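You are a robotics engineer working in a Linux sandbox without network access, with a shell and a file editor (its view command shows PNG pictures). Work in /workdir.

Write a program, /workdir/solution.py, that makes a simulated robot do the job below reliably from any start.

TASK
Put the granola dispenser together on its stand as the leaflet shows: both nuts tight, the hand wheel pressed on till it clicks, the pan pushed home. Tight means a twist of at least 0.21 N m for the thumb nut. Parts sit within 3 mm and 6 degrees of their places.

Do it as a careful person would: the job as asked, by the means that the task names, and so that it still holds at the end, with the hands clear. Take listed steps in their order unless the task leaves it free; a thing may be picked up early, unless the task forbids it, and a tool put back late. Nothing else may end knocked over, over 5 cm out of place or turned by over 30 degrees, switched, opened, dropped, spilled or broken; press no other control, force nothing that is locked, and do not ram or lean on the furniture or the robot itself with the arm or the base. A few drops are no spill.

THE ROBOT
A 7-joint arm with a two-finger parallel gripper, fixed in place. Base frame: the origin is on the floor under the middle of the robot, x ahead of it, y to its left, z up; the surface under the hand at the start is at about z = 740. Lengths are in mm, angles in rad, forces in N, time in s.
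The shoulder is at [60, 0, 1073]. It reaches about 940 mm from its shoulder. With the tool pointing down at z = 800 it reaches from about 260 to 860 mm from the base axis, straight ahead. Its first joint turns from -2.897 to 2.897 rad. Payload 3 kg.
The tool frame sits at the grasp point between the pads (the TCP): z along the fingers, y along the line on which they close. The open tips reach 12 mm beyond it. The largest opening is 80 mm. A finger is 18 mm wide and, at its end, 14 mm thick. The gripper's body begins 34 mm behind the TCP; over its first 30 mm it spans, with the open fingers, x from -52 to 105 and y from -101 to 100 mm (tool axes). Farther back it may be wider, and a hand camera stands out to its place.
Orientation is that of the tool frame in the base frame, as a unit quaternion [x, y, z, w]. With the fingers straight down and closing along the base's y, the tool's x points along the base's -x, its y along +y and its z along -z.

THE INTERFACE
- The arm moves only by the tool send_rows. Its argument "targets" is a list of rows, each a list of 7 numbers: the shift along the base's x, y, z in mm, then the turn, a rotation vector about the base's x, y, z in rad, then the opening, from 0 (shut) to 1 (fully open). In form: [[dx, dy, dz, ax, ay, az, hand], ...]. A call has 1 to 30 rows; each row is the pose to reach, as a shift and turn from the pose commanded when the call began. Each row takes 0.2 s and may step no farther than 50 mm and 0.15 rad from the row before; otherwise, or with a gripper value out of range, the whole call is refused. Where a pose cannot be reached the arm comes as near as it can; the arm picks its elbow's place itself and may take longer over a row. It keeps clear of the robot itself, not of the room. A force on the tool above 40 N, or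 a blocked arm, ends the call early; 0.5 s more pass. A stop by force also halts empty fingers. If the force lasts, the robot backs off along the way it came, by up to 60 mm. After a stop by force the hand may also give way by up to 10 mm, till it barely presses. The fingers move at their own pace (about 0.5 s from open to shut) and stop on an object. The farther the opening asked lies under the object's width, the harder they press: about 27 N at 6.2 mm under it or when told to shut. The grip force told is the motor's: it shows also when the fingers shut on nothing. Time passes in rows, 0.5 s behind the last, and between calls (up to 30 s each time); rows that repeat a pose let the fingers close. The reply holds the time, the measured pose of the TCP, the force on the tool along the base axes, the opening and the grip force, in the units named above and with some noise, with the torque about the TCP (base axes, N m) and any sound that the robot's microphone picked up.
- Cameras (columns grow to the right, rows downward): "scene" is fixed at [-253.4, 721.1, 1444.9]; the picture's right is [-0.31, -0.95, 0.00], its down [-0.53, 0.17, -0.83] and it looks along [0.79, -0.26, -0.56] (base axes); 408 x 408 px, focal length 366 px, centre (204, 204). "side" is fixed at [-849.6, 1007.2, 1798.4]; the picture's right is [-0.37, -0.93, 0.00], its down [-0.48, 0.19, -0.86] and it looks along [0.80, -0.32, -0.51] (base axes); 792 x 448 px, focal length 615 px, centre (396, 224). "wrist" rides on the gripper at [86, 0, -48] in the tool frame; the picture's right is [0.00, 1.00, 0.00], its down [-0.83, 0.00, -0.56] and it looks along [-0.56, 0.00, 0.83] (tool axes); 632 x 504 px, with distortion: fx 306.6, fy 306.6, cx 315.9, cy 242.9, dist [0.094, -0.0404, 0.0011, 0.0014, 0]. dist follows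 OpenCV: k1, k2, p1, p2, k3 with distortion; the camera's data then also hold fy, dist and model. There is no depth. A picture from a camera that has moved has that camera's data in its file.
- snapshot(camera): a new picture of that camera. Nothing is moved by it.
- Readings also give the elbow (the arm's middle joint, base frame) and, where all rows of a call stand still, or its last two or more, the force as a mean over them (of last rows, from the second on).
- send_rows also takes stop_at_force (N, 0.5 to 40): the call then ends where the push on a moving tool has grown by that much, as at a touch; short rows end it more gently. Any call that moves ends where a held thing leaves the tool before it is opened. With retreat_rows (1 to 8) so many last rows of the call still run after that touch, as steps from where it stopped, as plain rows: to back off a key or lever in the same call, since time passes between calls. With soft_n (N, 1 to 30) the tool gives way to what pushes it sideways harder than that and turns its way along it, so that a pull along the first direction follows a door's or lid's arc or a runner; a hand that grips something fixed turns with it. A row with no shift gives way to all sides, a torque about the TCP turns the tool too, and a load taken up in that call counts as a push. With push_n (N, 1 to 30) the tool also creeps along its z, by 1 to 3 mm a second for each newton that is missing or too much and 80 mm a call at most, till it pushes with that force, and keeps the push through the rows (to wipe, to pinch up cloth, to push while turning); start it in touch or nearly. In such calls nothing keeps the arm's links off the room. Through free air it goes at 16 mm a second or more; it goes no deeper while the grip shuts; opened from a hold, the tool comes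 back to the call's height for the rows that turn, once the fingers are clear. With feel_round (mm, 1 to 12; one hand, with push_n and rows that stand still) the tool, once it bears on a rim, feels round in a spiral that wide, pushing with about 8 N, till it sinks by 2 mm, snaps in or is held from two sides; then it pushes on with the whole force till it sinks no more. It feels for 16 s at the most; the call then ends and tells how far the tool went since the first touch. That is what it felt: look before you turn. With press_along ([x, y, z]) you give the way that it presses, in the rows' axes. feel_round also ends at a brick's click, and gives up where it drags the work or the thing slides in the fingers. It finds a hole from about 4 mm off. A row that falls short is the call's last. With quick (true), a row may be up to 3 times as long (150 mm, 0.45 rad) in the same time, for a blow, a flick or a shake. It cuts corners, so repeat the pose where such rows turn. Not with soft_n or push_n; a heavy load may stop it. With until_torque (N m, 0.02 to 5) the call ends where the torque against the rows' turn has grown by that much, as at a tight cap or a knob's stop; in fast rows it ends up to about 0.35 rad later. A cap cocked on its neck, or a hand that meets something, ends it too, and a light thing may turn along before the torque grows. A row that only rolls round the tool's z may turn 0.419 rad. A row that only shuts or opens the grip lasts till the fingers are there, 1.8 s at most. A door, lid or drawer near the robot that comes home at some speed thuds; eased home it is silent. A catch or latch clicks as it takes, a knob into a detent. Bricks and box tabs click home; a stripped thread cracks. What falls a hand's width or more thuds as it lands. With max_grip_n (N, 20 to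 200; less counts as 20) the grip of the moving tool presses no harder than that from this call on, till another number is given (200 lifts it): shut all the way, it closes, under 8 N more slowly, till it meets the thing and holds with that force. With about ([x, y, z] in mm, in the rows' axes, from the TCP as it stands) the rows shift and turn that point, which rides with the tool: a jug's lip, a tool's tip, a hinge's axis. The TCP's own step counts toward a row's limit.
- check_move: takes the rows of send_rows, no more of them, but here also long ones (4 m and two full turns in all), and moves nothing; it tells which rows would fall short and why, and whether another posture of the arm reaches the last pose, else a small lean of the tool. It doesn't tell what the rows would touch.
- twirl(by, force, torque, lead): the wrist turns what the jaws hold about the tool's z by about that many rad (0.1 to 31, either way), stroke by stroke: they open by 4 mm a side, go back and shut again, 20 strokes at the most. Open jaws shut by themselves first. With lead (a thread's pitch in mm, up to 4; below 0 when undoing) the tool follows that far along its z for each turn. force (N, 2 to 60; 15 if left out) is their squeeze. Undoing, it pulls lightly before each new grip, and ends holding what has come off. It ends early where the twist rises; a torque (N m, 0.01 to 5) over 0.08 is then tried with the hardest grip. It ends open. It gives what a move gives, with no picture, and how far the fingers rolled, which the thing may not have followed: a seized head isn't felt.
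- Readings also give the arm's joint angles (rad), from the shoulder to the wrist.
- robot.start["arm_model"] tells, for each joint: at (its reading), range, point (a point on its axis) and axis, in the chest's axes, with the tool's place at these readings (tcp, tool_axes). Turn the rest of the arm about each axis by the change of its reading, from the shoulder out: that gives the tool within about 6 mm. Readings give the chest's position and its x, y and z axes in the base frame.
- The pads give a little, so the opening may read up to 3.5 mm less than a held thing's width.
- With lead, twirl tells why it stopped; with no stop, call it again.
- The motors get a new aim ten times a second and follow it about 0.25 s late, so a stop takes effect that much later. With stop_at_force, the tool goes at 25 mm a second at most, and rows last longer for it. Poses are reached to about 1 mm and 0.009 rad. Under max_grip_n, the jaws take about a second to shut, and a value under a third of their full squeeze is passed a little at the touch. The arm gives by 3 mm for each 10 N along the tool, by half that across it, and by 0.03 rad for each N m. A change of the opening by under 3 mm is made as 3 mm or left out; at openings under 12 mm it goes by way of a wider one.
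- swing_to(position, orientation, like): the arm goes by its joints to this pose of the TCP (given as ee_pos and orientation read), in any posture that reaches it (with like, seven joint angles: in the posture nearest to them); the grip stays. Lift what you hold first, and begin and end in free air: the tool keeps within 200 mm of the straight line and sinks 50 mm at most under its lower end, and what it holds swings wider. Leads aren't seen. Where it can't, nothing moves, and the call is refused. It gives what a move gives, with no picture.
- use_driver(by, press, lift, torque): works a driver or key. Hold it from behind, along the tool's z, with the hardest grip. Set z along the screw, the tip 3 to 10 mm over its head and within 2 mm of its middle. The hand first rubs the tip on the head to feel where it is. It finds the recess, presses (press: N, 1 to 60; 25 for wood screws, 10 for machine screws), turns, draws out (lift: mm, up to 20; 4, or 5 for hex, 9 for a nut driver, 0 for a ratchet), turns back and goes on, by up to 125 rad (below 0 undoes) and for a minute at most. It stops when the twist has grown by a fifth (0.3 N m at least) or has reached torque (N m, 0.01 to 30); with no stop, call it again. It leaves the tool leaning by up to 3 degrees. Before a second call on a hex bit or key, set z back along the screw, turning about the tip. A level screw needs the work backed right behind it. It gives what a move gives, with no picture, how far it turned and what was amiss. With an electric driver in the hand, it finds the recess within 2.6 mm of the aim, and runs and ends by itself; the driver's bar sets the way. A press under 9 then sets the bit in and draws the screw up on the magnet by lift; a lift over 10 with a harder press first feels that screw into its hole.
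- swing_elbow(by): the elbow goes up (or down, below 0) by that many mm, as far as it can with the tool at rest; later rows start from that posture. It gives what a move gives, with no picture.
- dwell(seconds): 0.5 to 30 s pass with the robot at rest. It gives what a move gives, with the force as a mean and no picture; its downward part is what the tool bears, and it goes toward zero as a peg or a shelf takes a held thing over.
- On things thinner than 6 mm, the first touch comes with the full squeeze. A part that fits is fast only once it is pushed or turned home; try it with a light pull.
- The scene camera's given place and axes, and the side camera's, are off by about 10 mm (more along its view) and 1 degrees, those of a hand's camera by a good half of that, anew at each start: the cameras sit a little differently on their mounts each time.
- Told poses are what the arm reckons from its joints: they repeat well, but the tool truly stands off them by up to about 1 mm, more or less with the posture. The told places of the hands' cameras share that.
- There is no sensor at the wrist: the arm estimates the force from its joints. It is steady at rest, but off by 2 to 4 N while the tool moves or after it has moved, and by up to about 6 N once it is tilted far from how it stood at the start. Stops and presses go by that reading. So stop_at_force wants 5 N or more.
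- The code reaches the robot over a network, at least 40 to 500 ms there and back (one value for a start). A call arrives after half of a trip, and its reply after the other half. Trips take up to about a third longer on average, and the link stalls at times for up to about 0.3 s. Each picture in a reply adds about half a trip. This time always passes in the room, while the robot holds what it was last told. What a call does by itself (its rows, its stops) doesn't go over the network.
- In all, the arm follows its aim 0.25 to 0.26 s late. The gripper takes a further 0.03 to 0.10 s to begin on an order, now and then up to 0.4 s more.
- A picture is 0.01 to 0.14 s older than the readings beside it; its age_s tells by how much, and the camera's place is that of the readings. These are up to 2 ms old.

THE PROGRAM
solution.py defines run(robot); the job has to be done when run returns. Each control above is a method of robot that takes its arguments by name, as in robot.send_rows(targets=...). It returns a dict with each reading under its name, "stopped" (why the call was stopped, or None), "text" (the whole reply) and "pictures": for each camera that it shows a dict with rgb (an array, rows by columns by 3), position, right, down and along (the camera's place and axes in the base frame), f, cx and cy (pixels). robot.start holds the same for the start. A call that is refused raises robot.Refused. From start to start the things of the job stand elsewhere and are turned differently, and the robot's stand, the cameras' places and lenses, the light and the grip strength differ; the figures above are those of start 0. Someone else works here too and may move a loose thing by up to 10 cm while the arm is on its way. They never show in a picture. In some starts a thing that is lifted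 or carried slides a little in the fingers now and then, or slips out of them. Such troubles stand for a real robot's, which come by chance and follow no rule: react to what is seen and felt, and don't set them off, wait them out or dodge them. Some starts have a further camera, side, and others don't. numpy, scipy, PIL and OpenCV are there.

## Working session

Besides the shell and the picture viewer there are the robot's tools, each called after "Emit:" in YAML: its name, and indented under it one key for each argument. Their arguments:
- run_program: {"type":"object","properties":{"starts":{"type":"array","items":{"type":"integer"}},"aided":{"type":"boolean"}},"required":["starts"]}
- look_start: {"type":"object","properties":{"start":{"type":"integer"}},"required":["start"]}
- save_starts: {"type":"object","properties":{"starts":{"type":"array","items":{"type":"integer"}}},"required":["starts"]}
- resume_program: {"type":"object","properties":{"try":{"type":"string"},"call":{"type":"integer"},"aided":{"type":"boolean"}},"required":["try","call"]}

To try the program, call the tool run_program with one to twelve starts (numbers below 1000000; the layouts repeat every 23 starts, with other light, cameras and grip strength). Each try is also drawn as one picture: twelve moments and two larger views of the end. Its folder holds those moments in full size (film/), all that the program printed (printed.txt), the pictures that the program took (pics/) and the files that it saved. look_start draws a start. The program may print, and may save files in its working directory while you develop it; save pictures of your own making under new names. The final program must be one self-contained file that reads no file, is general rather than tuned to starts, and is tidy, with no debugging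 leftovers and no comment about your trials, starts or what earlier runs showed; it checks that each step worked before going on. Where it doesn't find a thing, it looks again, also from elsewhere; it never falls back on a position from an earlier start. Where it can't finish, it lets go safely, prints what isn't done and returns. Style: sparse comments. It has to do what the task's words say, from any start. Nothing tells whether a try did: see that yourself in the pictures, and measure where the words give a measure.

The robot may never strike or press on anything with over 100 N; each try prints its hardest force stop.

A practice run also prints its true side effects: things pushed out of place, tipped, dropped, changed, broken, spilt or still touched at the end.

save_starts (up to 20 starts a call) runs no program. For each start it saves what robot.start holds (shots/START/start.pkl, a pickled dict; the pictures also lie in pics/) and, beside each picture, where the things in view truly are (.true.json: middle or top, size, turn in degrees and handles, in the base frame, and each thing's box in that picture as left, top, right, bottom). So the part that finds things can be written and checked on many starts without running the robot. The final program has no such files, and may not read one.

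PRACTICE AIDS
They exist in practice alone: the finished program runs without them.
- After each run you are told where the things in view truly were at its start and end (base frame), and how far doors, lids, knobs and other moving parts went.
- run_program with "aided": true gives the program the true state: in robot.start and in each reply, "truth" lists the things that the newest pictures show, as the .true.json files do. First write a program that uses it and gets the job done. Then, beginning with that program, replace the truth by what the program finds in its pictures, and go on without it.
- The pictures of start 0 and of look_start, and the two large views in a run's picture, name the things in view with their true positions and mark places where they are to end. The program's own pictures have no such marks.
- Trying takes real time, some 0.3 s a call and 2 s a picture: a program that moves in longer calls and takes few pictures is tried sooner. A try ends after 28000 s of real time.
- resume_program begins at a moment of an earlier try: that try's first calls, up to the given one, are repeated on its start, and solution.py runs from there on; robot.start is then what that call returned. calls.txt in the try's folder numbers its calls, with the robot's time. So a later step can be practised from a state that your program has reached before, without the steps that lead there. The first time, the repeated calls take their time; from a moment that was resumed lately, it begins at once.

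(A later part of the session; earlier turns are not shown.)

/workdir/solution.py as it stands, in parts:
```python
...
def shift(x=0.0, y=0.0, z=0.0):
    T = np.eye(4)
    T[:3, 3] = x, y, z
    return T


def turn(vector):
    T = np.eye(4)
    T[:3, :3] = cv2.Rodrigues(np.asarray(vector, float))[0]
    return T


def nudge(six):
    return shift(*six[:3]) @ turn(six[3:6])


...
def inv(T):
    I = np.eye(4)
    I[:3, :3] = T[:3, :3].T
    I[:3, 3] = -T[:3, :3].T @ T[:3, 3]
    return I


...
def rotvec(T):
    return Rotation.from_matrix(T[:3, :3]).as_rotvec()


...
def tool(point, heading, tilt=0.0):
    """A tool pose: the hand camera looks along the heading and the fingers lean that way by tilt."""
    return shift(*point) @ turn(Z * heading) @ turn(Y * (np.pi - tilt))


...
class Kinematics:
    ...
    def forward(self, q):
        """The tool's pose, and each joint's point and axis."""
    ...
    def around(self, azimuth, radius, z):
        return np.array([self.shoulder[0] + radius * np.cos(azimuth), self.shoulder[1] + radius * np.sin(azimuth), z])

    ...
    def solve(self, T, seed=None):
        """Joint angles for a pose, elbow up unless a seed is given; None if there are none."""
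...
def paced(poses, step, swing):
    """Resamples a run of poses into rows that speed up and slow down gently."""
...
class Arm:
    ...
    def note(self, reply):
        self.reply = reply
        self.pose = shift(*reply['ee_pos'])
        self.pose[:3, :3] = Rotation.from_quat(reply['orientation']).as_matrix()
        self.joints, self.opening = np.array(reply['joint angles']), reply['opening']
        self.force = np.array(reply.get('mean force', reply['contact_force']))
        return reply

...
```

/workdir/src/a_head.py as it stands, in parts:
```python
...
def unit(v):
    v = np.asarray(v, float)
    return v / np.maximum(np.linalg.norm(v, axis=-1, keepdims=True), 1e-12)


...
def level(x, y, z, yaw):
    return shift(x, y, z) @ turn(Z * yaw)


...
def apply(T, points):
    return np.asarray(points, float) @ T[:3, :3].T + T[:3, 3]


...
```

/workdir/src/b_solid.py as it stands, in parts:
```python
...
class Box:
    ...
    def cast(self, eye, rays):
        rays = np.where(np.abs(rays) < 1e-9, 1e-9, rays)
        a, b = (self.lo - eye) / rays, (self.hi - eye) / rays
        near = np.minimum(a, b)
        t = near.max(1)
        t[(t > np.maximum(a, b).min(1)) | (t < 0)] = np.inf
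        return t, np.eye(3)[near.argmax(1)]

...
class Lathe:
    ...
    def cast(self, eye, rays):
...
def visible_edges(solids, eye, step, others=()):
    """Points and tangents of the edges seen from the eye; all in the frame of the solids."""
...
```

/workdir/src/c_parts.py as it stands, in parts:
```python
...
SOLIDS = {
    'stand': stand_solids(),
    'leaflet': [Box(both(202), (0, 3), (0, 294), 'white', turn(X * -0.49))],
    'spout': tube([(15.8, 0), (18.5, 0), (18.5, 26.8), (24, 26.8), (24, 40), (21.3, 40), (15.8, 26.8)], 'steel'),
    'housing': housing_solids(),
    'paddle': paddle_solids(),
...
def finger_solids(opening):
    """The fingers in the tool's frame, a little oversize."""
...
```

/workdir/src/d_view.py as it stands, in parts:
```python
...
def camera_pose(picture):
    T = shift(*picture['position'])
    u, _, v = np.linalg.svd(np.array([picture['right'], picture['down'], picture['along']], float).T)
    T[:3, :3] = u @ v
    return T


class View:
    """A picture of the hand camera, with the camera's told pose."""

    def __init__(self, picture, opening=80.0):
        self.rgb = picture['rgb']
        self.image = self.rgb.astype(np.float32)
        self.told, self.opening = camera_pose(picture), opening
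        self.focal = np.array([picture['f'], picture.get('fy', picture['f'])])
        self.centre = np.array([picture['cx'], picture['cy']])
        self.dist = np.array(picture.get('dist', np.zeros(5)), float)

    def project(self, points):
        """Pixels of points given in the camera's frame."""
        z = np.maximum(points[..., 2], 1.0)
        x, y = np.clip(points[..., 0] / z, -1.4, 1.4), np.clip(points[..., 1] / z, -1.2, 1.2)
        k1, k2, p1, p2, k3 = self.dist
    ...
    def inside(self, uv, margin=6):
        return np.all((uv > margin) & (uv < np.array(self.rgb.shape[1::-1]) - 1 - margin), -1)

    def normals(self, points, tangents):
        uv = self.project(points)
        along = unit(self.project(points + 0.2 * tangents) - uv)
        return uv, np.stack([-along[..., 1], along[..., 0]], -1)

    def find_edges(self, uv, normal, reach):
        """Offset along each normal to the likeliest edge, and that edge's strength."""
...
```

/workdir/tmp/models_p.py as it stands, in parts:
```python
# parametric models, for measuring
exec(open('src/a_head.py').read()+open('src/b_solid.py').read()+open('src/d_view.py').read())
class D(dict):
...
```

View /workdir/tmp/a.png

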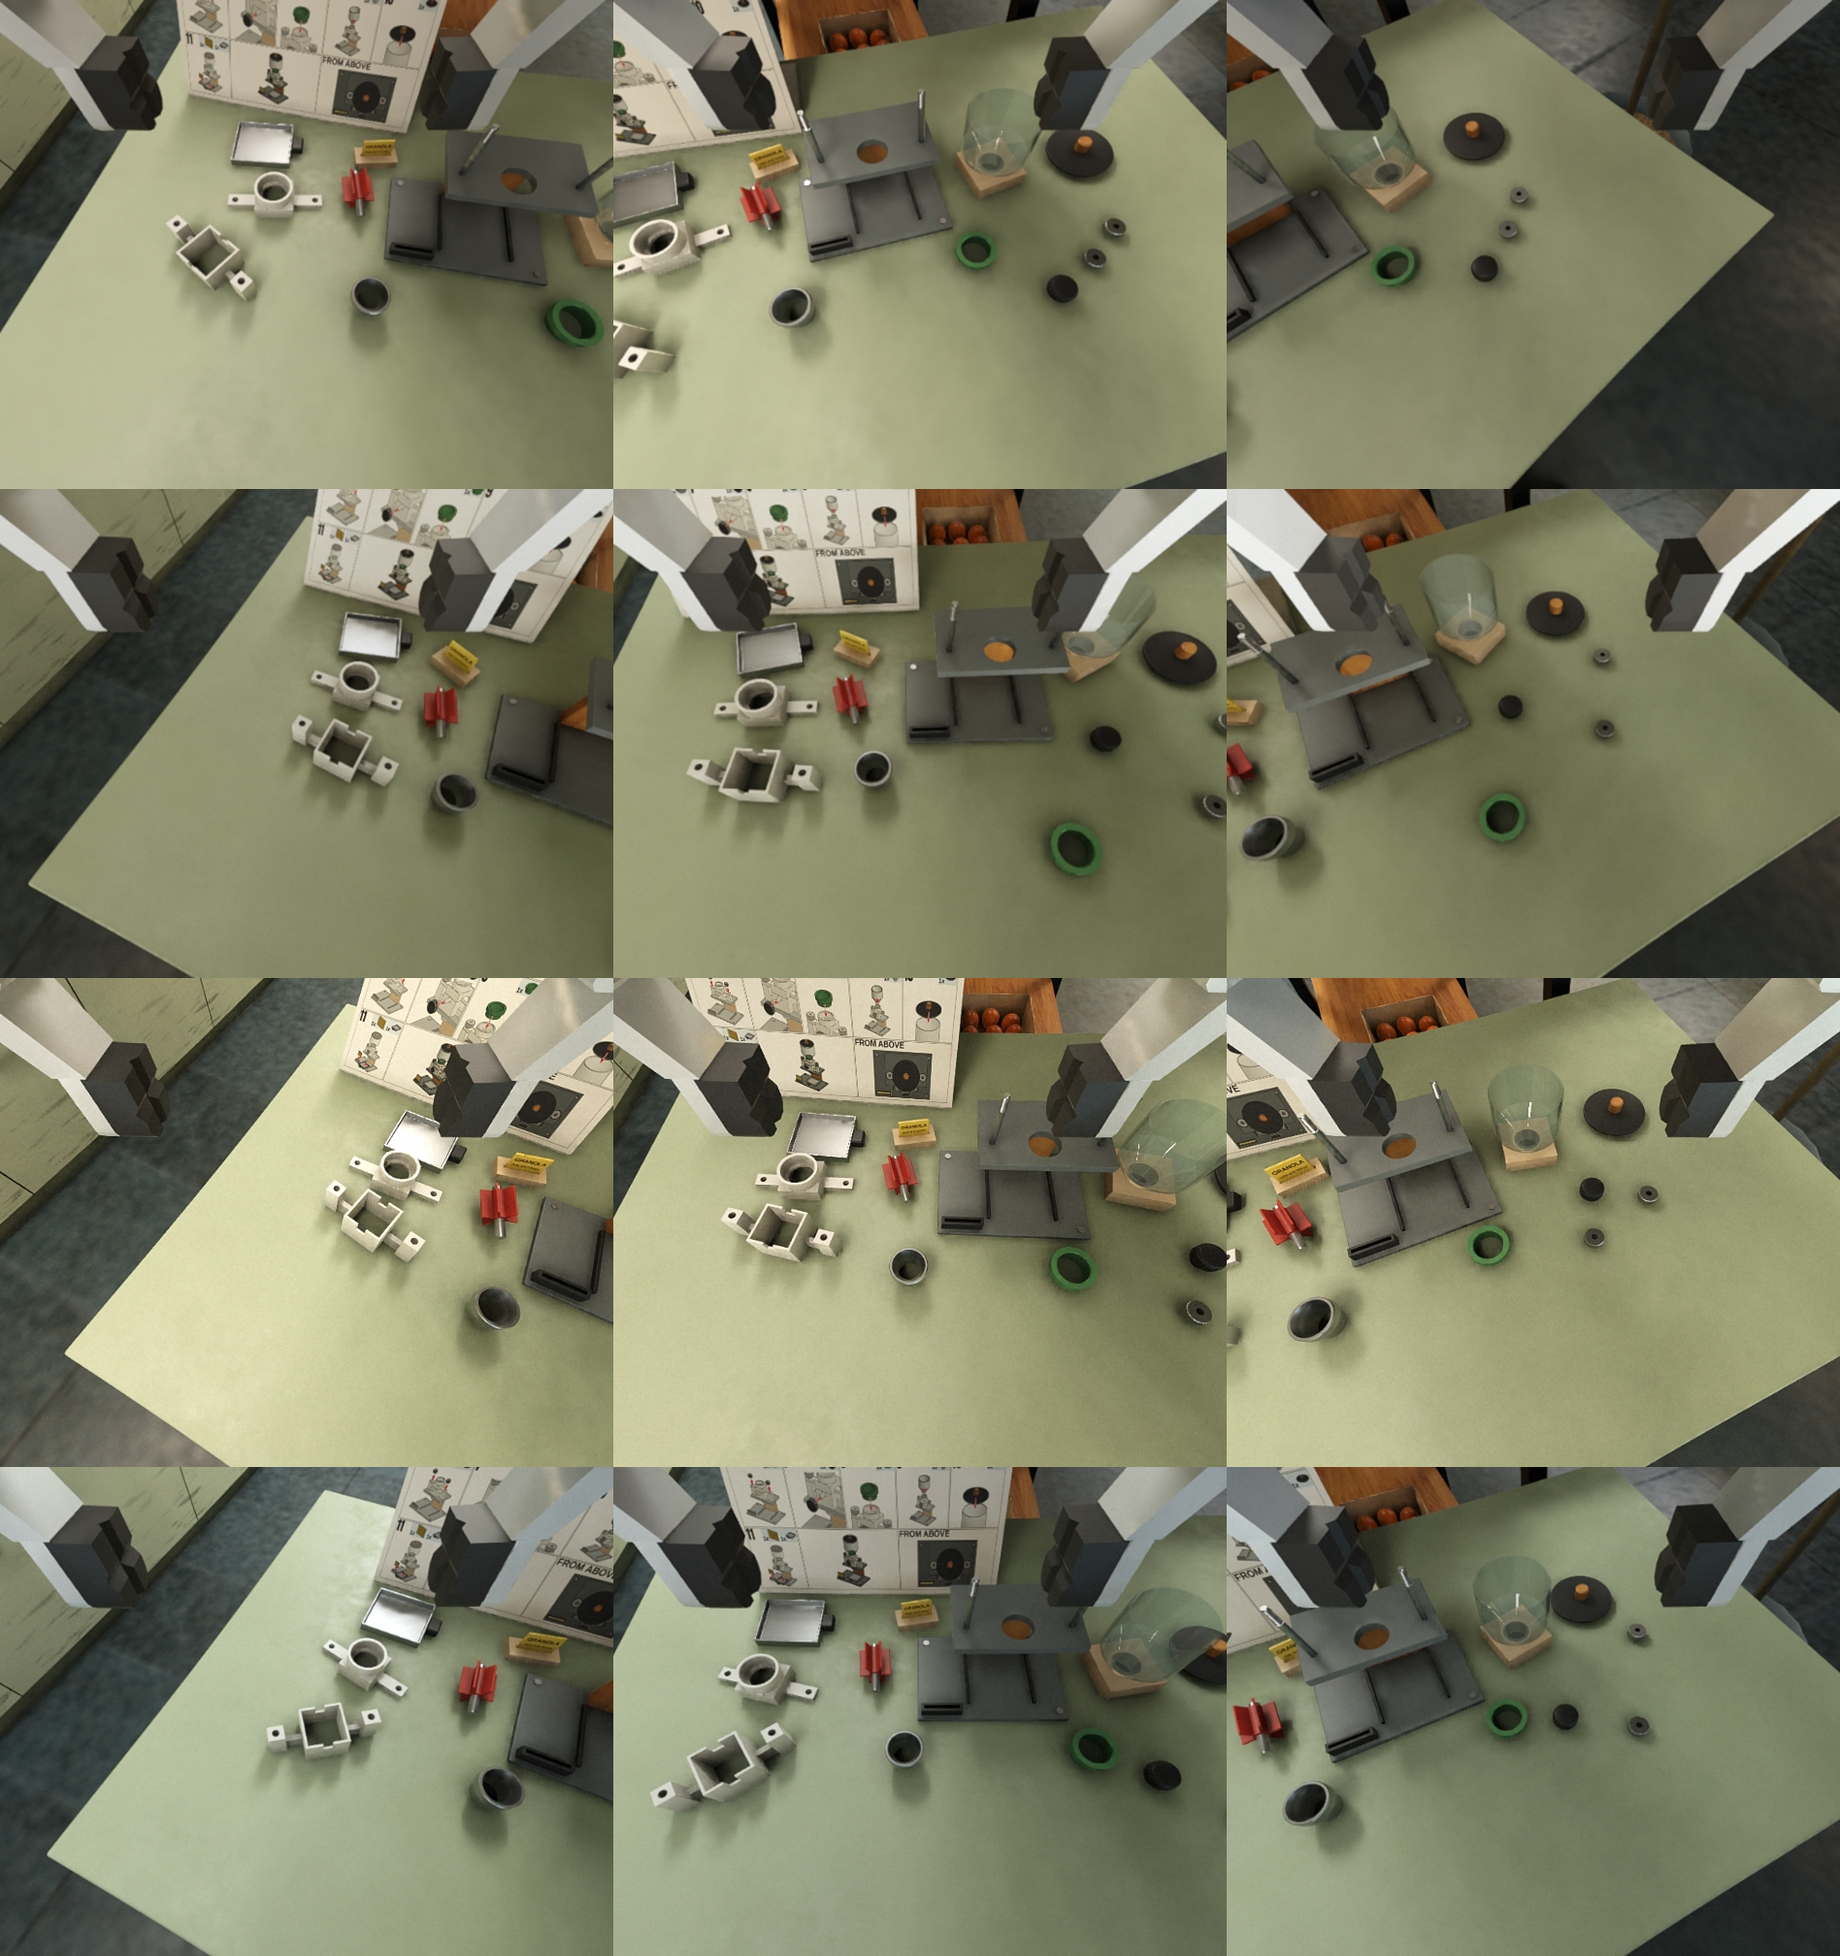

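View /workdir/start0/pics/000_scene.png

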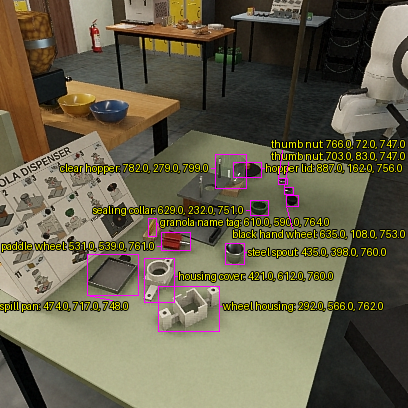

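```bash
cd /workdir && cat > tmp/run_fine.py <<'E'

def run(robot):
    a=Arm(robot);K=a.kin
    f=open('log.txt','w')
    T=tool(K.around(0.5,680,1000),0.5,0);q=K.solve(T)
    C=a.pose.copy()
    def go(Ts,rest=1,**o):
        nonlocal C
        rows=[[*map(float,T[:3,3]-C[:3,3]),*map(float,rotvec(T@inv(C))),1.0] for T in Ts+[Ts[-1]]*rest]
        r=a.note(robot.send_rows(targets=rows,**o));C=Ts[-1]
        e=inv(T)@a.pose;c=inv(T)@C
        print('cmd',c[:3,3].round(2),(rotvec(c)*1e3).round(1),'got',e[:3,3].round(2),(rotvec(e)*1e3).round(1),'err',(e[:3,3]-c[:3,3]).round(2),a.force,r['time'],file=f)
    go(paced([K.forward(a.joints+(q-a.joints)*k)[0] for k in np.linspace(0,1,20)],40,0.13)[:-1]+[T])
    print(a.reply['text'],file=f)
    go([T],8)
    for k in [.3,.6,.9,1.2,1.5,2,3,2.7,2.4,2,1.5,1,0]: go([T@shift(y=k)],0)
    print(file=f)
    for k in [.3,.6,.9,1.2,2,1.7,1.4,1,0]: go([T@shift(x=k)],0)
    print(file=f)
    for k in [5,10,15,20,25,30,25,20,0]: go([T@shift(z=k)],0)
    print(file=f)
    for k in [3,6,9,12,20,17,14,10,0]: go([T@turn(Z*k*1e-3)],0)
    print(file=f)
    for d in (X,Y,-X,-Y):
        go([T@shift(*d*10)],0); go([T@shift(*d*5),T@shift(*d*2),T],0)
    print(file=f)
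    for r in (2,4):
      for rep in range(2):
        go([T@shift(5,5*(-1)**rep,-5)],0)
        go([T@nudge(np.array([1,1,1,.004,.004,.006])*r*(-0.7)**i) for i in range(8)]+[T],0)
    print(a.reply['text'],file=f)
E
cat src/[a-g]_*.py tmp/run_fine.py > solution.py
```

```text
(no output)
```

Emit:
run_program:
  starts: [1]

```text
start 1: the program ran to its end; ended at 69 s after 58 calls; force stops 0; side effects: none; picture: runs/008_start1/film.png
truly, at the start (base frame, mm): steel spout middle [459.0, 342.0, 760.0], turned -49.0 degrees; wheel housing middle [305.0, 485.0, 762.0], turned -54.0 degrees; housing cover middle [356.0, 621.0, 760.0], turned -30.0 degrees; paddle wheel middle [490.0, 542.0, 761.0], turned -65.0 degrees; sealing collar middle [625.0, 163.0, 751.0], turned -60.0 degrees; clear hopper middle [830.0, 411.0, 799.0], turned -75.0 degrees; hopper lid middle [923.0, 214.0, 756.0], turned -76.0 degrees; spill pan middle [507.0, 698.0, 748.0], turned 45.0 degrees; granola name tag middle [620.0, 575.0, 764.0], turned -26.0 degrees; thumb nut middle [725.0, 45.0, 747.0], turned -54.0 degrees; thumb nut middle [808.0, 121.0, 747.0], turned -21.0 degrees; black hand wheel middle [671.0, 100.0, 753.0], turned -68.0 degrees
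truly, at the end (base frame, mm): steel spout middle [459.0, 342.0, 760.0], turned -49.0 degrees; wheel housing middle [305.0, 485.0, 762.0], turned -54.0 degrees; housing cover middle [356.0, 621.0, 760.0], turned -30.0 degrees; paddle wheel middle [490.0, 542.0, 761.0], turned -65.0 degrees; sealing collar middle [625.0, 163.0, 751.0], turned -60.0 degrees; clear hopper middle [830.0, 411.0, 799.0], turned -75.0 degrees; hopper lid middle [923.0, 214.0, 756.0], turned -76.0 degrees; spill pan middle [507.0, 698.0, 748.0], turned 45.0 degrees; granola name tag middle [620.0, 575.0, 764.0], turned -26.0 degrees; thumb nut middle [725.0, 45.0, 747.0], turned -54.0 degrees; thumb nut middle [808.0, 121.0, 747.0], turned -21.0 degrees; black hand wheel middle [671.0, 100.0, 753.0], turned -68.0 degrees; draining block middle [830.0, 411.0, 751.0], turned -75.0 degrees; card block middle [620.0, 575.0, 747.0], turned -26.0 degrees
```

```bash
cd /workdir && cat runs/008_start1/log.txt | cut -c1-600
```

```text
cmd [0. 0. 0.] [0. 0. 0.] got [0.05 0.02 0.2 ] [ 2.4 -1.4  0.8] err [0.05 0.02 0.2 ] [ 0.5  1.  -0.4] 3.9
time: 3.9
ee_pos: [656.7, 326.0, 999.8]
orientation: [-0.247, 0.969, -0.001, 0.001]
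contact_force: [0.5, 1.0, -0.4]
wrist_torque: [-0.1, -0.09, 0.11]
opening: 80.0
finger_force: 0.0
joint angles: [0.239, 0.483, 0.314, 1.604, -0.166, 1.077, 0.099]
elbow: [263.9, 76.1, 1316.2]
joints allow a turn about the tool's z of: [2.094, -4.014]
chest position: [-0.0, 0.0, 1073.0]
chest axes: [[1.0, 0.0001, 0.0], [-0.0001, 1.0, 0.0], [0.0, 0.0, 1.0]]
cmd [0. 0. 0.] [0. 0. 0.] got [ 0.15 -0.16  0.1 ] [ 2.4 -1.4  0.8] err [ 0.15 -0.16  0.1 ] [ 0.4   0.87 -0.49] 6.5
cmd [0.  0.3 0. ] [0. 0. 0.] got [ 0.15 -0.16  0.1 ] [ 2.4 -1.4  0.8] err [ 0.15 -0.46  0.1 ] [ 0.5  0.9 -0.5] 7.4
cmd [0.  0.6 0. ] [0. 0. 0.] got [-0.56  0.94  0.  ] [ 2.4 -1.4  0.8] err [-0.56  0.34  0.  ] [ 0.   1.  -0.5] 8.3
cmd [0.  0.9 0. ] [0. 0. 0.] got [-0.6  0.8  0. ] [ 2.4 -1.4  0.8] err [-0.6 -0.1  0. ] [-0.1  0.9 -0.5] 9.3
cmd [0.  1.2 0. ] [0. 0. 0.] got [-0.51  0.85  0.  ] [ 2.4 -1.4  0.8] err [-0.51 -0.35  0.  ] [ 0.1  1.1 -0.5] 10.3
cmd [0.  1.5 0. ] [0. 0. 0.] got [-0.82  1.82  0.  ] [ 2.4 -1.4  0.8] err [-0.82  0.32  0.  ] [ 0.1  0.7 -0.6] 11.2
cmd [-0.  2.  0.] [0. 0. 0.] got [-0.82  1.82  0.  ] [ 2.4 -1.4  0.8] err [-0.82 -0.18  0.  ] [ 0.4  0.7 -0.7] 12.2
cmd [0. 3. 0.] [0. 0. 0.] got [-0.2   3.19 -0.2 ] [ 2.4 -1.4  0.8] err [-0.2   0.19 -0.2 ] [ 1.  -0.1 -0.7] 13.3
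cmd [0.  2.7 0. ] [0. 0. 0.] got [-0.15  3.1  -0.2 ] [ 2.4 -1.4  0.8] err [-0.15  0.4  -0.2 ] [ 0.8  0.  -0.7] 14.3
cmd [-0.   2.4  0. ] [0. 0. 0.] got [-0.15  3.1  -0.2 ] [ 2.4 -1.4  0.8] err [-0.15  0.7  -0.2 ] [ 0.8 -0.2 -0.7] 15.2
cmd [-0.  2.  0.] [0. 0. 0.] got [0.08 1.85 0.  ] [ 0.5 -1.9  2.8] err [ 0.08 -0.15  0.  ] [ 1.2  0.  -0.7] 16.2
cmd [0.  1.5 0. ] [0. 0. 0.] got [0.16 1.9  0.  ] [ 2.4 -1.4  0.8] err [0.16 0.4  0.  ] [ 1.1 -0.1 -0.6] 17.1
cmd [0. 1. 0.] [0. 0. 0.] got [-0.33  0.72 -0.2 ] [ 2.4 -1.4  2.8] err [-0.33 -0.28 -0.2 ] [ 0.8 -0.1 -0.7] 18.1
cmd [0. 0. 0.] [0. 0. 0.] got [ 0.06 -0.2   0.  ] [ 2.4 -1.4  0.8] err [ 0.06 -0.2   0.  ] [1.  0.9 0.2] 19.1

cmd [0.3 0.  0. ] [0. 0. 0.] got [ 0.1  -0.07  0.  ] [ 2.4 -1.4  0.8] err [-0.2  -0.07  0.  ] [1.2 0.8 0.2] 20.0
cmd [ 0.6 -0.   0. ] [0. 0. 0.] got [ 0.86  0.   -0.1 ] [ 2.4 -1.4  0.8] err [ 0.26  0.   -0.1 ] [ 0.8  0.5 -0.4] 21.0
cmd [ 0.9 -0.   0. ] [0. 0. 0.] got [ 0.86  0.   -0.1 ] [ 2.4 -1.4  0.8] err [-0.04  0.   -0.1 ] [ 0.7  0.5 -0.4] 21.9
cmd [ 1.2 -0.   0. ] [0. 0. 0.] got [ 0.86  0.   -0.1 ] [ 2.4 -1.4  0.8] err [-0.34  0.   -0.1 ] [ 0.9  0.4 -0.4] 22.9
cmd [ 2. -0.  0.] [0. 0. 0.] got [1.92 0.36 0.  ] [ 2.4 -1.4  0.8] err [-0.08  0.36  0.  ] [ 0.6 -0.1  0.2] 23.9
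cmd [ 1.7 -0.   0. ] [0. 0. 0.] got [ 1.79  0.39 -0.1 ] [ 2.4 -1.4  0.8] err [ 0.09  0.39 -0.1 ] [ 0.7 -0.2  0.1] 24.8
cmd [ 1.4 -0.   0. ] [0. 0. 0.] got [ 1.87  0.44 -0.1 ] [ 2.4 -1.4  0.8] err [ 0.47  0.44 -0.1 ] [ 0.6 -0.2  0.1] 25.8
cmd [1. 0. 0.] [0. 0. 0.] got [0.68 0.13 0.  ] [ 2.4 -1.4  0.8] err [-0.32  0.13  0.  ] [ 0.3  0.3 -1.4] 26.8
cmd [0. 0. 0.] [0. 0. 0.] got [-0.2  -0.35 -0.1 ] [ 2.4 -1.4  0.8] err [-0.2  -0.35 -0.1 ] [ 0.1  0.  -0.9] 27.8

cmd [0. 0. 5.] [0. 0. 0.] got [-0.25 -0.26  5.  ] [ 2.4 -1.4  0.8] err [-0.25 -0.26  0.  ] [-0.3  0.7  0.8] 28.7
cmd [ 0.  0. 10.] [0. 0. 0.] got [-0.21 -0.13 10.  ] [ 2.4 -1.4  0.8] err [-0.21 -0.13  0.  ] [ 0.2 -0.2  0.7] 29.7
cmd [ 0.  0. 15.] [0. 0. 0.] got [-0.07 -0.16 15.1 ] [ 2.4 -1.4  0.8] err [-0.07 -0.16  0.1 ] [-0.3  0.5  1.1] 30.7
cmd [ 0.  0. 20.] [0. 0. 0.] got [-0.3  -0.17 19.4 ] [ 2.4 -1.4  0.8] err [-0.3  -0.17 -0.6 ] [ 0.2  0.2 -1.3] 31.6
cmd [ 0.  0. 25.] [0. 0. 0.] got [-0.48 -0.05 24.3 ] [ 2.4 -1.4  0.8] err [-0.48 -0.05 -0.7 ] [-1.8 -0.2  0. ] 32.6
cmd [ 0.  0. 30.] [0. 0. 0.] got [-0.56 -0.32 29.7 ] [ 2.4 -1.4  0.8] err [-0.56 -0.32 -0.3 ] [-0.1  0.5 -0.1] 33.5
cmd [ 0.  0. 25.] [0. 0. 0.] got [-0.21 -0.13 24.8 ] [ 2.4 -1.4  2.8] err [-0.21 -0.13 -0.2 ] [ 0.  -1.  -0.6] 34.6
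cmd [ 0.  0. 20.] [0. 0. 0.] got [-1.7e-01  1.0e-02  2.0e+01] [ 2.4 -1.4  2.8] err [-0.17  0.01  0.  ] [ 0.2  0.3 -0.8] 35.5
cmd [0. 0. 0.] [0. 0. 0.] got [-0.15 -0.44 -0.5 ] [ 2.4 -1.4  2.8] err [-0.15 -0.44 -0.5 ] [ 0.  -1.1 -0.9] 36.5

cmd [0. 0. 0.] [-0. -0.  3.] got [-0.25 -0.26 -0.4 ] [ 2.4 -1.4  0.8] err [-0.25 -0.26 -0.4 ] [ 0.1 -1.1 -0.5] 37.5
cmd [0. 0. 0.] [-0.  0.  6.] got [-0.2  -0.35 -0.4 ] [ 2.4 -1.4  0.8] err [-0.2  -0.35 -0.4 ] [ 0.  -1.2 -0.5] 38.4
cmd [0. 0. 0.] [-0.  0.  9.] got [-0.25 -0.26 -0.4 ] [ 2.4 -1.4  9.1] err [-0.25 -0.26 -0.4 ] [-0.4 -0.2 -1.2] 39.4
cmd [0. 0. 0.] [ 0. -0. 12.] got [-0.2  -0.35 -0.4 ] [ 2.4 -1.4  9.1] err [-0.2  -0.35 -0.4 ] [-0.3 -0.2 -1.2] 40.3
cmd [0. 0. 0.] [-0.  0. 20.] got [-0.25 -0.26 -0.4 ] [ 2.4 -1.4 17.3] err [-0.25 -0.26 -0.4 ] [ 0.   0.3 -1.2] 41.3
cmd [0. 0. 0.] [-0.  0. 17.] got [-0.2  -0.35 -0.4 ] [ 2.4 -1.4 17.3] err [-0.2  -0.35 -0.4 ] [-0.2  0.2 -1.2] 42.3
cmd [0. 0. 0.] [-0.  0. 14.] got [-0.2  -0.35 -0.4 ] [ 2.4 -1.4 17.3] err [-0.2  -0.35 -0.4 ] [-0.2  0.1 -1.3] 43.2
cmd [0. 0. 0.] [-0. -0. 10.] got [-0.29 -0.4  -0.5 ] [ 2.4 -1.4 11. ] err [-0.29 -0.4  -0.5 ] [-0.6  0.5 -0.8] 44.2
cmd [0. 0. 0.] [0. 0. 0.] got [-0.2  -0.35 -0.5 ] [ 2.4 -1.4  0.8] err [-0.2  -0.35 -0.5 ] [-1.1 -0.1 -0.6] 45.2

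cmd [10. -0.  0.] [0. 0. 0.] got [10.38  0.3   0.5 ] [ 2.4 -1.4  0.8] err [0.38 0.3  0.5 ] [0.3 0.2 0.2] 46.1
cmd [0. 0. 0.] [0. 0. 0.] got [0.12 0.74 0.  ] [ 2.4 -1.4  0.8] err [0.12 0.74 0.  ] [ 0.3 -0.6  0.9] 47.5
cmd [-0. 10.  0.] [0. 0. 0.] got [-0.3   9.85  0.  ] [ 2.4 -1.4  0.8] err [-0.3  -0.15  0.  ] [-0.6  0.3  1.3] 48.4
cmd [0. 0. 0.] [0. 0. 0.] got [-0.31  0.27 -0.4 ] [ 2.4 -1.4  2.8] err [-0.31  0.27 -0.4 ] [-1.5  0.7 -0.6] 49.8
cmd [-10.   0.   0.] [0. 0. 0.] got [-10.5   -0.05  -0.5 ] [ 1.  -3.9  0.8] err [-0.5  -0.05 -0.5 ] [ 0.8 -0.3  0. ] 50.8
cmd [0. 0. 0.] [0. 0. 0.] got [-0.04  0.19 -0.1 ] [ 2.4 -1.4  2.8] err [-0.04  0.19 -0.1 ] [-0.1  0.6 -0.2] 52.1
cmd [  0. -10.   0.] [0. 0. 0.] got [ -0.34 -10.11  -0.4 ] [ 2.4 -1.4  0.8] err [-0.34 -0.11 -0.4 ] [-0.1  0.   0.6] 53.1
cmd [0. 0. 0.] [0. 0. 0.] got [-0.23  0.55 -0.6 ] [ 2.4 -1.4  0.8] err [-0.23  0.55 -0.6 ] [-0.1  0.4 -0.2] 54.4

cmd [ 5.  5. -5.] [0. 0. 0.] got [ 4.77  5.78 -5.  ] [ 2.4 -1.4  0.8] err [-0.23  0.78  0.  ] [ 0.3  0.3 -0.8] 55.4
cmd [0. 0. 0.] [0. 0. 0.] got [-0.63  0.44  0.2 ] [-0.5  1.9  0.8] err [-0.63  0.44  0.2 ] [-0.2  0.4 -1.6] 58.0
cmd [ 5. -5. -5.] [0. 0. 0.] got [ 5.24 -4.89 -5.8 ] [-0.5  1.9 -1.1] err [ 0.24  0.11 -0.8 ] [-0.2 -0.9  0.1] 58.9
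cmd [0. 0. 0.] [0. 0. 0.] got [-0.1   0.51  0.2 ] [1.4 2.4 2.8] err [-0.1   0.51  0.2 ] [-0.1 -0.8 -0.9] 61.5
cmd [ 5.  5. -5.] [0. 0. 0.] got [ 5.11  4.95 -4.7 ] [1.4 2.4 2.8] err [ 0.11 -0.05  0.3 ] [ 0.4  0.2 -1.4] 62.5
cmd [0. 0. 0.] [0. 0. 0.] got [-0.13  0.15 -0.3 ] [ 2.4 -1.4  0.8] err [-0.13  0.15 -0.3 ] [ 0.1 -0.1 -0.3] 65.0
cmd [ 5. -5. -5.] [0. 0. 0.] got [ 4.84 -4.77 -4.7 ] [ 0.5 -1.9  0.8] err [-0.16  0.23  0.3 ] [-1.1  0.5  0.5] 66.0
cmd [0. 0. 0.] [0. 0. 0.] got [-0.3  -0.17 -0.1 ] [ 0.5 -1.9  0.8] err [-0.3  -0.17 -0.1 ] [-0.1  0.1 -0.7] 68.5
time: 68.5
ee_pos: [657.1, 326.0, 1000.1]
orientation: [-0.247, 0.969, 0.0, 0.001]
contact_force: [-0.1, 0.1, -0.7]
wrist_torque: [0.08, -0.12, -0.01]
opening: 80.0
finger_force: 0.0
joint angles: [0.244, 0.483, 0.307, 1.602, -0.159, 1.079, 0.094]
elbow: [264.0, 76.9, 1316.1]
joints allow a turn about the tool's z of: [2.094, -4.014]
chest position: [-0.0, 0.0, 1073.0]
chest axes: [[1.0, 0.0, 0.0], [0.0, 1.0, 0.0], [0.0, 0.0, 1.0]]
```

```bash
cd /workdir && cat > src/e_fit.py <<'E'


# ---------------------------------------------------------------- fitting shapes to pictures

ON_TABLE = np.array([8, 8, 0.3, 0.002, 0.002, 0.15])
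LOOSE = np.array([5, 5, 5, 0.1, 0.1, 0.1])


def outline(solids, pose, view, camera, others, step):
    """The visible edges of a thing: their points, pixels and normals in the picture."""
    to_camera, to_own = inv(camera) @ pose, inv(pose)
    fingers = finger_solids(view.opening), to_own @ view.tool
    points, tangents, _ = visible_edges(solids, inv(to_camera)[:3, 3], step,
                                        [fingers] + [(s, to_own @ T) for s, T in others])
    uv, normal = view.normals(apply(to_camera, points), tangents @ to_camera[:3, :3].T)
    seen = view.inside(uv) & (apply(to_camera, points)[:, 2] > 20)
    return points[seen], uv[seen], normal[seen]


def fit(solids, guess, views, spread, others=(), reaches=(6, 4, 2.5, 2), step=3.0, play=None, start=None):
    """The pose that lays a thing's edges on those in the pictures, and the share of them that is found there.

    spread is the doubt about the guess, in the thing's frame. With play, the doubt about the camera's
    mount, the views' cameras are corrected as well.
    """
    weight = 1 / np.r_[spread, np.full(6, 1e-6) if play is None else play] ** 2
    state, cameras = np.zeros(12), [view.camera for view in views]
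    if start is not None:
        state[:6] = np.r_[(inv(guess) @ start)[:3, 3], rotvec(inv(guess) @ start)]
    for reach in reaches:
        pose, rows = guess @ nudge(state[:6]), []
        for view, camera in zip(views, cameras):
            camera = camera @ nudge(state[6:])
            points, uv, normal = outline(solids, pose, view, camera, others, step)
            if len(points) < 4:
                continue
            to_camera = inv(camera) @ pose
            seen = apply(to_camera, points)
            slope = np.stack([np.sum((view.project(seen + 0.01 * e) - uv) * normal, 1) for e in (X, Y, Z)], 1) * 100
            own = slope @ to_camera[:3, :3]
            rows.append(np.c_[own, np.cross(points, own), -slope, -np.cross(seen, slope),
                              np.transpose(view.find_edges(uv, normal, reach))])
        if not rows:
            return guess, 0.0
        rows = np.vstack(rows)
        J, offset, strength = rows[:, :12], rows[:, 12], rows[:, 13]
        change = np.zeros(12)
        for _ in range(8):
            w = np.clip((strength - 1.5) / 6, 0, 1) / (1 + ((offset - J @ change) / (reach / 4)) ** 2)
            change = np.linalg.solve(J.T @ (J * w[:, None]) + np.diag(weight), J.T @ (w * offset) - weight * state)
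        state += change
    if play is not None:
        for view in views:
            view.camera = view.camera @ nudge(state[6:])
    found = (np.abs(offset - J @ change) < 0.9) & (strength > 2.5)
    return guess @ nudge(state[:6]), found.sum() / (len(found) + 6)
E
python - <<'E'
s=open('src/d_view.py').read()
s=s.replace('''    """A picture of the hand camera, with the camera's told pose."""

    def __init__(self, picture, opening=80.0):
        self.rgb = picture['rgb']
        self.image = self.rgb.astype(np.float32)
        self.told, self.opening = camera_pose(picture), opening
''','''    """A picture of the hand camera, with the poses of the camera and the tool."""

    def __init__(self, picture, tool_pose, camera, opening):
        self.rgb, self.tool, self.camera, self.opening = picture['rgb'], tool_pose, camera, opening
        self.image = self.rgb.astype(np.float32)
''')
open('src/d_view.py','w').write(s)
E
cat > tmp/off.py <<'E'
import pickle,glob,time,json,sys
for f in sorted(glob.glob('/workdir/src/[a-z]_*.py')): exec(compile(open(f).read(),f,'exec'))
NAMES={'steel spout':'spout','wheel housing':'housing','housing cover':'cover','paddle wheel':'paddle','sealing collar':'collar','clear hopper':'hopper','hopper lid':'lid','spill pan':'pan','granola name tag':'tag','thumb nut':'nut','black hand wheel':'wheel','draining block':'drainer','card block':'block'}
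def truth_poses(tr):
    out={}
    for t in tr:
        n=NAMES.get(t['name'])
        if not n: continue
        T=level(t['centre'][0],t['centre'][1],t['foot_top_z'][0],np.radians(t['yaw']))
        if n in('paddle','pan'): T=T@shift(y=10.3)
        if n in out: n+='2'
        out[n]=T
    if 'hopper' in out: out['drainer']=shift(z=-3)@out['hopper']
    if 'tag' in out: out['block']=shift(z=-4)@out['tag']
    return out
def survey(s):
    o,m=pickle.load(open(f'/workdir/runs/007_start{s}/survey.pkl','rb'))
    vs=[View(p,camera_pose(p)@inv(m),camera_pose(p),80) for p,_ in o]
    tr=json.load(open(glob.glob(f'/workdir/shots/{s}/pics/*side*.true.json')[0] if glob.glob(f'/workdir/shots/{s}/pics/*side*.true.json') else glob.glob(f'/workdir/shots/{s}/pics/*scene*.true.json')[0]))['things']
    return vs,truth_poses(tr)
STARTS=(0,2,3,5,6,7,10,13,16,17,21,22)
def moved(solids,T):
    import copy
    out=[]
    for s in solids:
        c=copy.copy(s);c.frame=T@s.frame;out.append(c)
    return out
def overlay(v,things,sc=1):
    im=cv2.resize(v.rgb[...,::-1],None,fx=sc,fy=sc,interpolation=cv2.INTER_CUBIC).copy()
    for i,(s,T) in enumerate(things):
        _,uv,_=outline(s,T,v,v.camera,things[:i]+things[i+1:],3 if sc==1 else 2)
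        for u in ((uv+.5)*sc).astype(int):
            if sc>1: cv2.circle(im,tuple(map(int,u)),1,(255,0,255),-1)
            else: im[u[1],u[0]]=(255,0,255)
    return im[::-1,::-1]
E
cat > tmp/c1.py <<'E'
exec(open('tmp/off.py').read())
data={}
cal={}
for s in STARTS:
    vs,tr=survey(s)
    allS=sum([moved(SOLIDS[n.rstrip('2')],T) for n,T in tr.items() if n!='hopper'],[])
    t=time.time()
    P,q=fit(allS,np.eye(4),vs,np.full(6,1e-3),reaches=(16,12,8,6,4,3,2),step=5,play=np.array([6,6,6,.015,.015,.015]))
    print(s,len(tr),round(q,2),round(time.time()-t,1))
    cal[s]=[v.camera for v in vs]
pickle.dump(cal,open('tmp/cal.pkl','wb'))
E
python tmp/c1.py
```

```text
0 14 0.81 0.5
2 14 0.8 0.5
3 14 0.87 0.5
5 14 0.81 0.5
6 14 0.71 0.5
7 14 0.83 0.5
10 14 0.81 0.5
13 14 0.83 0.5
16 14 0.83 0.5
17 14 0.87 0.5
21 14 0.8 0.5
22 14 0.82 0.5
```

```bash
cd /workdir && cat > tmp/c2.py <<'E'
exec(open('tmp/off.py').read())
cal=pickle.load(open('tmp/cal.pkl','rb'))
import matplotlib
E
python tmp/c2.py; cat > tmp/c2.py <<'E'
exec(open('tmp/off.py').read())
cal=pickle.load(open('tmp/cal.pkl','rb'))
D={}
for s in STARTS:
    vs,tr=survey(s)
    for v,c in zip(vs,cal[s]):
        v.camera=c
        uv=np.stack(np.meshgrid(np.arange(0,632,2.),np.arange(0,504,2.)),-1).reshape(-1,2)
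        K=np.array([[v.focal[0],0,v.centre[0]-.5],[0,v.focal[1],v.centre[1]-.5],[0,0,1]])
        xy=cv2.undistortPoints(uv[:,None],K,v.dist)[:,0]
        rays=unit(np.c_[xy,np.ones(len(xy))])@c[:3,:3].T
        things=[(SOLIDS[n.rstrip('2')],T) for n,T in tr.items()]+[(finger_solids(80),v.tool)]
        d,n,col=cast(things,c[:3,3],rays)
        px=v.image[uv[:,1].astype(int),uv[:,0].astype(int)]+4
        tab=np.median(px[uv[:,1]<250],0)
        f=np.c_[np.log(px[:,0]/px[:,1]),np.log(px[:,2]/px[:,1]),np.log(px[:,1]/tab[1])]
        for k in set(col):
            m=cv2.erode((col==k).reshape(252,316).astype(np.uint8),np.ones((2,2))).ravel()>0
            if k=='table': m&=(uv[:,1]<300)&(abs(uv[:,0]-316)<200)
            D.setdefault(k,{}).setdefault(s,[]).append(f[m])
for k in D:
    a=np.vstack(sum(D[k].values(),[]))
    print(k,len(a));print(np.percentile(a,[10,30,50,70,90],axis=0).T.round(2))
    print('  per start median',np.array([np.median(np.vstack(x),0) for x in D[k].values()]).T.round(2)[:2])
E
python tmp/c2.py
```

```text
red 7087
[[ 0.59  0.77  0.94  1.17  1.36]
 [-0.38 -0.29 -0.23 -0.19 -0.14]
 [-1.73 -1.4  -1.04 -0.76 -0.5 ]]
  per start median [[ 0.87  0.92  0.99  0.84  0.97  0.63  0.93  0.97  1.13  0.89  0.79  1.02]
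 [-0.21 -0.22 -0.26 -0.17 -0.31 -0.15 -0.25 -0.29 -0.23 -0.28 -0.19 -0.2 ]]
yellow 3260
[[ 0.1   0.14  0.17  0.2   0.24]
 [-1.29 -1.03 -0.95 -0.86 -0.55]
 [-0.55 -0.28 -0.12  0.03  0.2 ]]
  per start median [[ 0.24  0.2   0.21  0.17  0.15  0.11  0.16  0.17  0.15  0.15  0.14  0.17]
 [-1.   -1.05 -1.   -0.9  -0.96 -0.88 -0.92 -0.99 -0.87 -0.95 -0.87 -0.87]]
wood 12680
[[ 0.05  0.14  0.16  0.18  0.22]
 [-0.43 -0.35 -0.32 -0.27 -0.19]
 [-0.67 -0.33 -0.19 -0.05  0.08]]
  per start median [[ 0.2   0.18  0.18  0.15  0.16  0.07  0.17  0.18  0.15  0.15  0.13  0.16]
 [-0.34 -0.35 -0.36 -0.3  -0.32 -0.24 -0.34 -0.35 -0.26 -0.35 -0.26 -0.26]]
clear 31433
[[-0.11 -0.07 -0.05 -0.03  0.02]
 [-0.28 -0.24 -0.21 -0.18 -0.13]
 [-0.43 -0.24 -0.15 -0.07  0.02]]
  per start median [[-0.04 -0.03 -0.05 -0.1  -0.08 -0.13 -0.02 -0.02 -0.06 -0.05 -0.08 -0.04]
 [-0.25 -0.21 -0.27 -0.21 -0.18 -0.19 -0.21 -0.25 -0.13 -0.23 -0.18 -0.16]]
green 6541
[[-0.52 -0.45 -0.42 -0.4  -0.35]
 [-0.66 -0.59 -0.55 -0.51 -0.45]
 [-1.44 -0.72 -0.39 -0.25 -0.12]]
  per start median [[-0.42 -0.41 -0.41 -0.48 -0.41 -0.45 -0.4  -0.37 -0.44 -0.4  -0.43 -0.42]
 [-0.55 -0.58 -0.58 -0.52 -0.59 -0.45 -0.58 -0.58 -0.52 -0.59 -0.49 -0.51]]
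white 32961
[[-0.01  0.02  0.04  0.05  0.07]
 [-0.25 -0.18 -0.14 -0.1  -0.07]
 [-0.7  -0.24 -0.01  0.2   0.36]]
  per start median [[ 0.04  0.04  0.05  0.    0.04 -0.04  0.05  0.05  0.03  0.03  0.01  0.05]
 [-0.16 -0.15 -0.18 -0.12 -0.16 -0.1  -0.13 -0.17 -0.1  -0.16 -0.1  -0.1 ]]
black 15071
[[-0.04  0.02  0.05  0.07  0.1 ]
 [-0.24 -0.17 -0.14 -0.11 -0.07]
 [-1.6  -1.29 -1.11 -0.97 -0.78]]
  per start median [[ 0.06  0.05  0.05  0.    0.07 -0.06  0.06  0.09  0.04  0.05  0.02  0.07]
 [-0.12 -0.15 -0.15 -0.08 -0.2  -0.08 -0.17 -0.18 -0.1  -0.18 -0.1  -0.11]]
orange 730
[[ 0.31  0.35  0.38  0.42  0.5 ]
 [-0.84 -0.72 -0.65 -0.58 -0.47]
 [-0.95 -0.56 -0.24 -0.12 -0.04]]
  per start median [[ 0.44  0.38  0.38  0.33  0.39  0.23  0.35  0.44  0.37  0.33  0.35  0.38]
 [-0.67 -0.69 -0.64 -0.62 -0.69 -0.54 -0.65 -0.73 -0.62 -0.69 -0.63 -0.58]]
steel 28417
[[-0.06 -0.02  0.01  0.03  0.05]
 [-0.31 -0.19 -0.12 -0.08 -0.03]
 [-1.29 -0.76 -0.37  0.    0.33]]
  per start median [[ 0.03  0.01  0.03 -0.02  0.03 -0.06  0.03  0.03  0.    0.02 -0.01  0.02]
 [-0.11 -0.13 -0.12 -0.07 -0.19 -0.07 -0.15 -0.14 -0.09 -0.17 -0.1  -0.09]]
hand 321627
[[-0.06 -0.02  0.    0.02  0.06]
 [-0.22 -0.12 -0.07 -0.03  0.02]
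 [-1.12 -0.56 -0.06  0.2   0.47]]
  per start median [[ 0.02  0.02  0.03 -0.03 -0.02 -0.06  0.03  0.02 -0.   -0.   -0.02 -0.01]
 [-0.1  -0.09 -0.13 -0.06 -0.06 -0.05 -0.09 -0.12 -0.02 -0.1  -0.04  0.  ]]
table 1020087
[[-0.08 -0.04 -0.02 -0.01  0.01]
 [-0.34 -0.29 -0.26 -0.22 -0.16]
 [-0.52 -0.07  0.02  0.08  0.16]]
  per start median [[-0.01 -0.02  0.   -0.06 -0.02 -0.09 -0.01  0.02 -0.04 -0.02 -0.04 -0.01]
 [-0.25 -0.3  -0.26 -0.21 -0.33 -0.19 -0.29 -0.3  -0.25 -0.3  -0.22 -0.22]]Traceback (most recent call last):
  File "/workdir/tmp/c2.py", line 3, in <module>
    import matplotlib
ModuleNotFoundError: No module named 'matplotlib'
```

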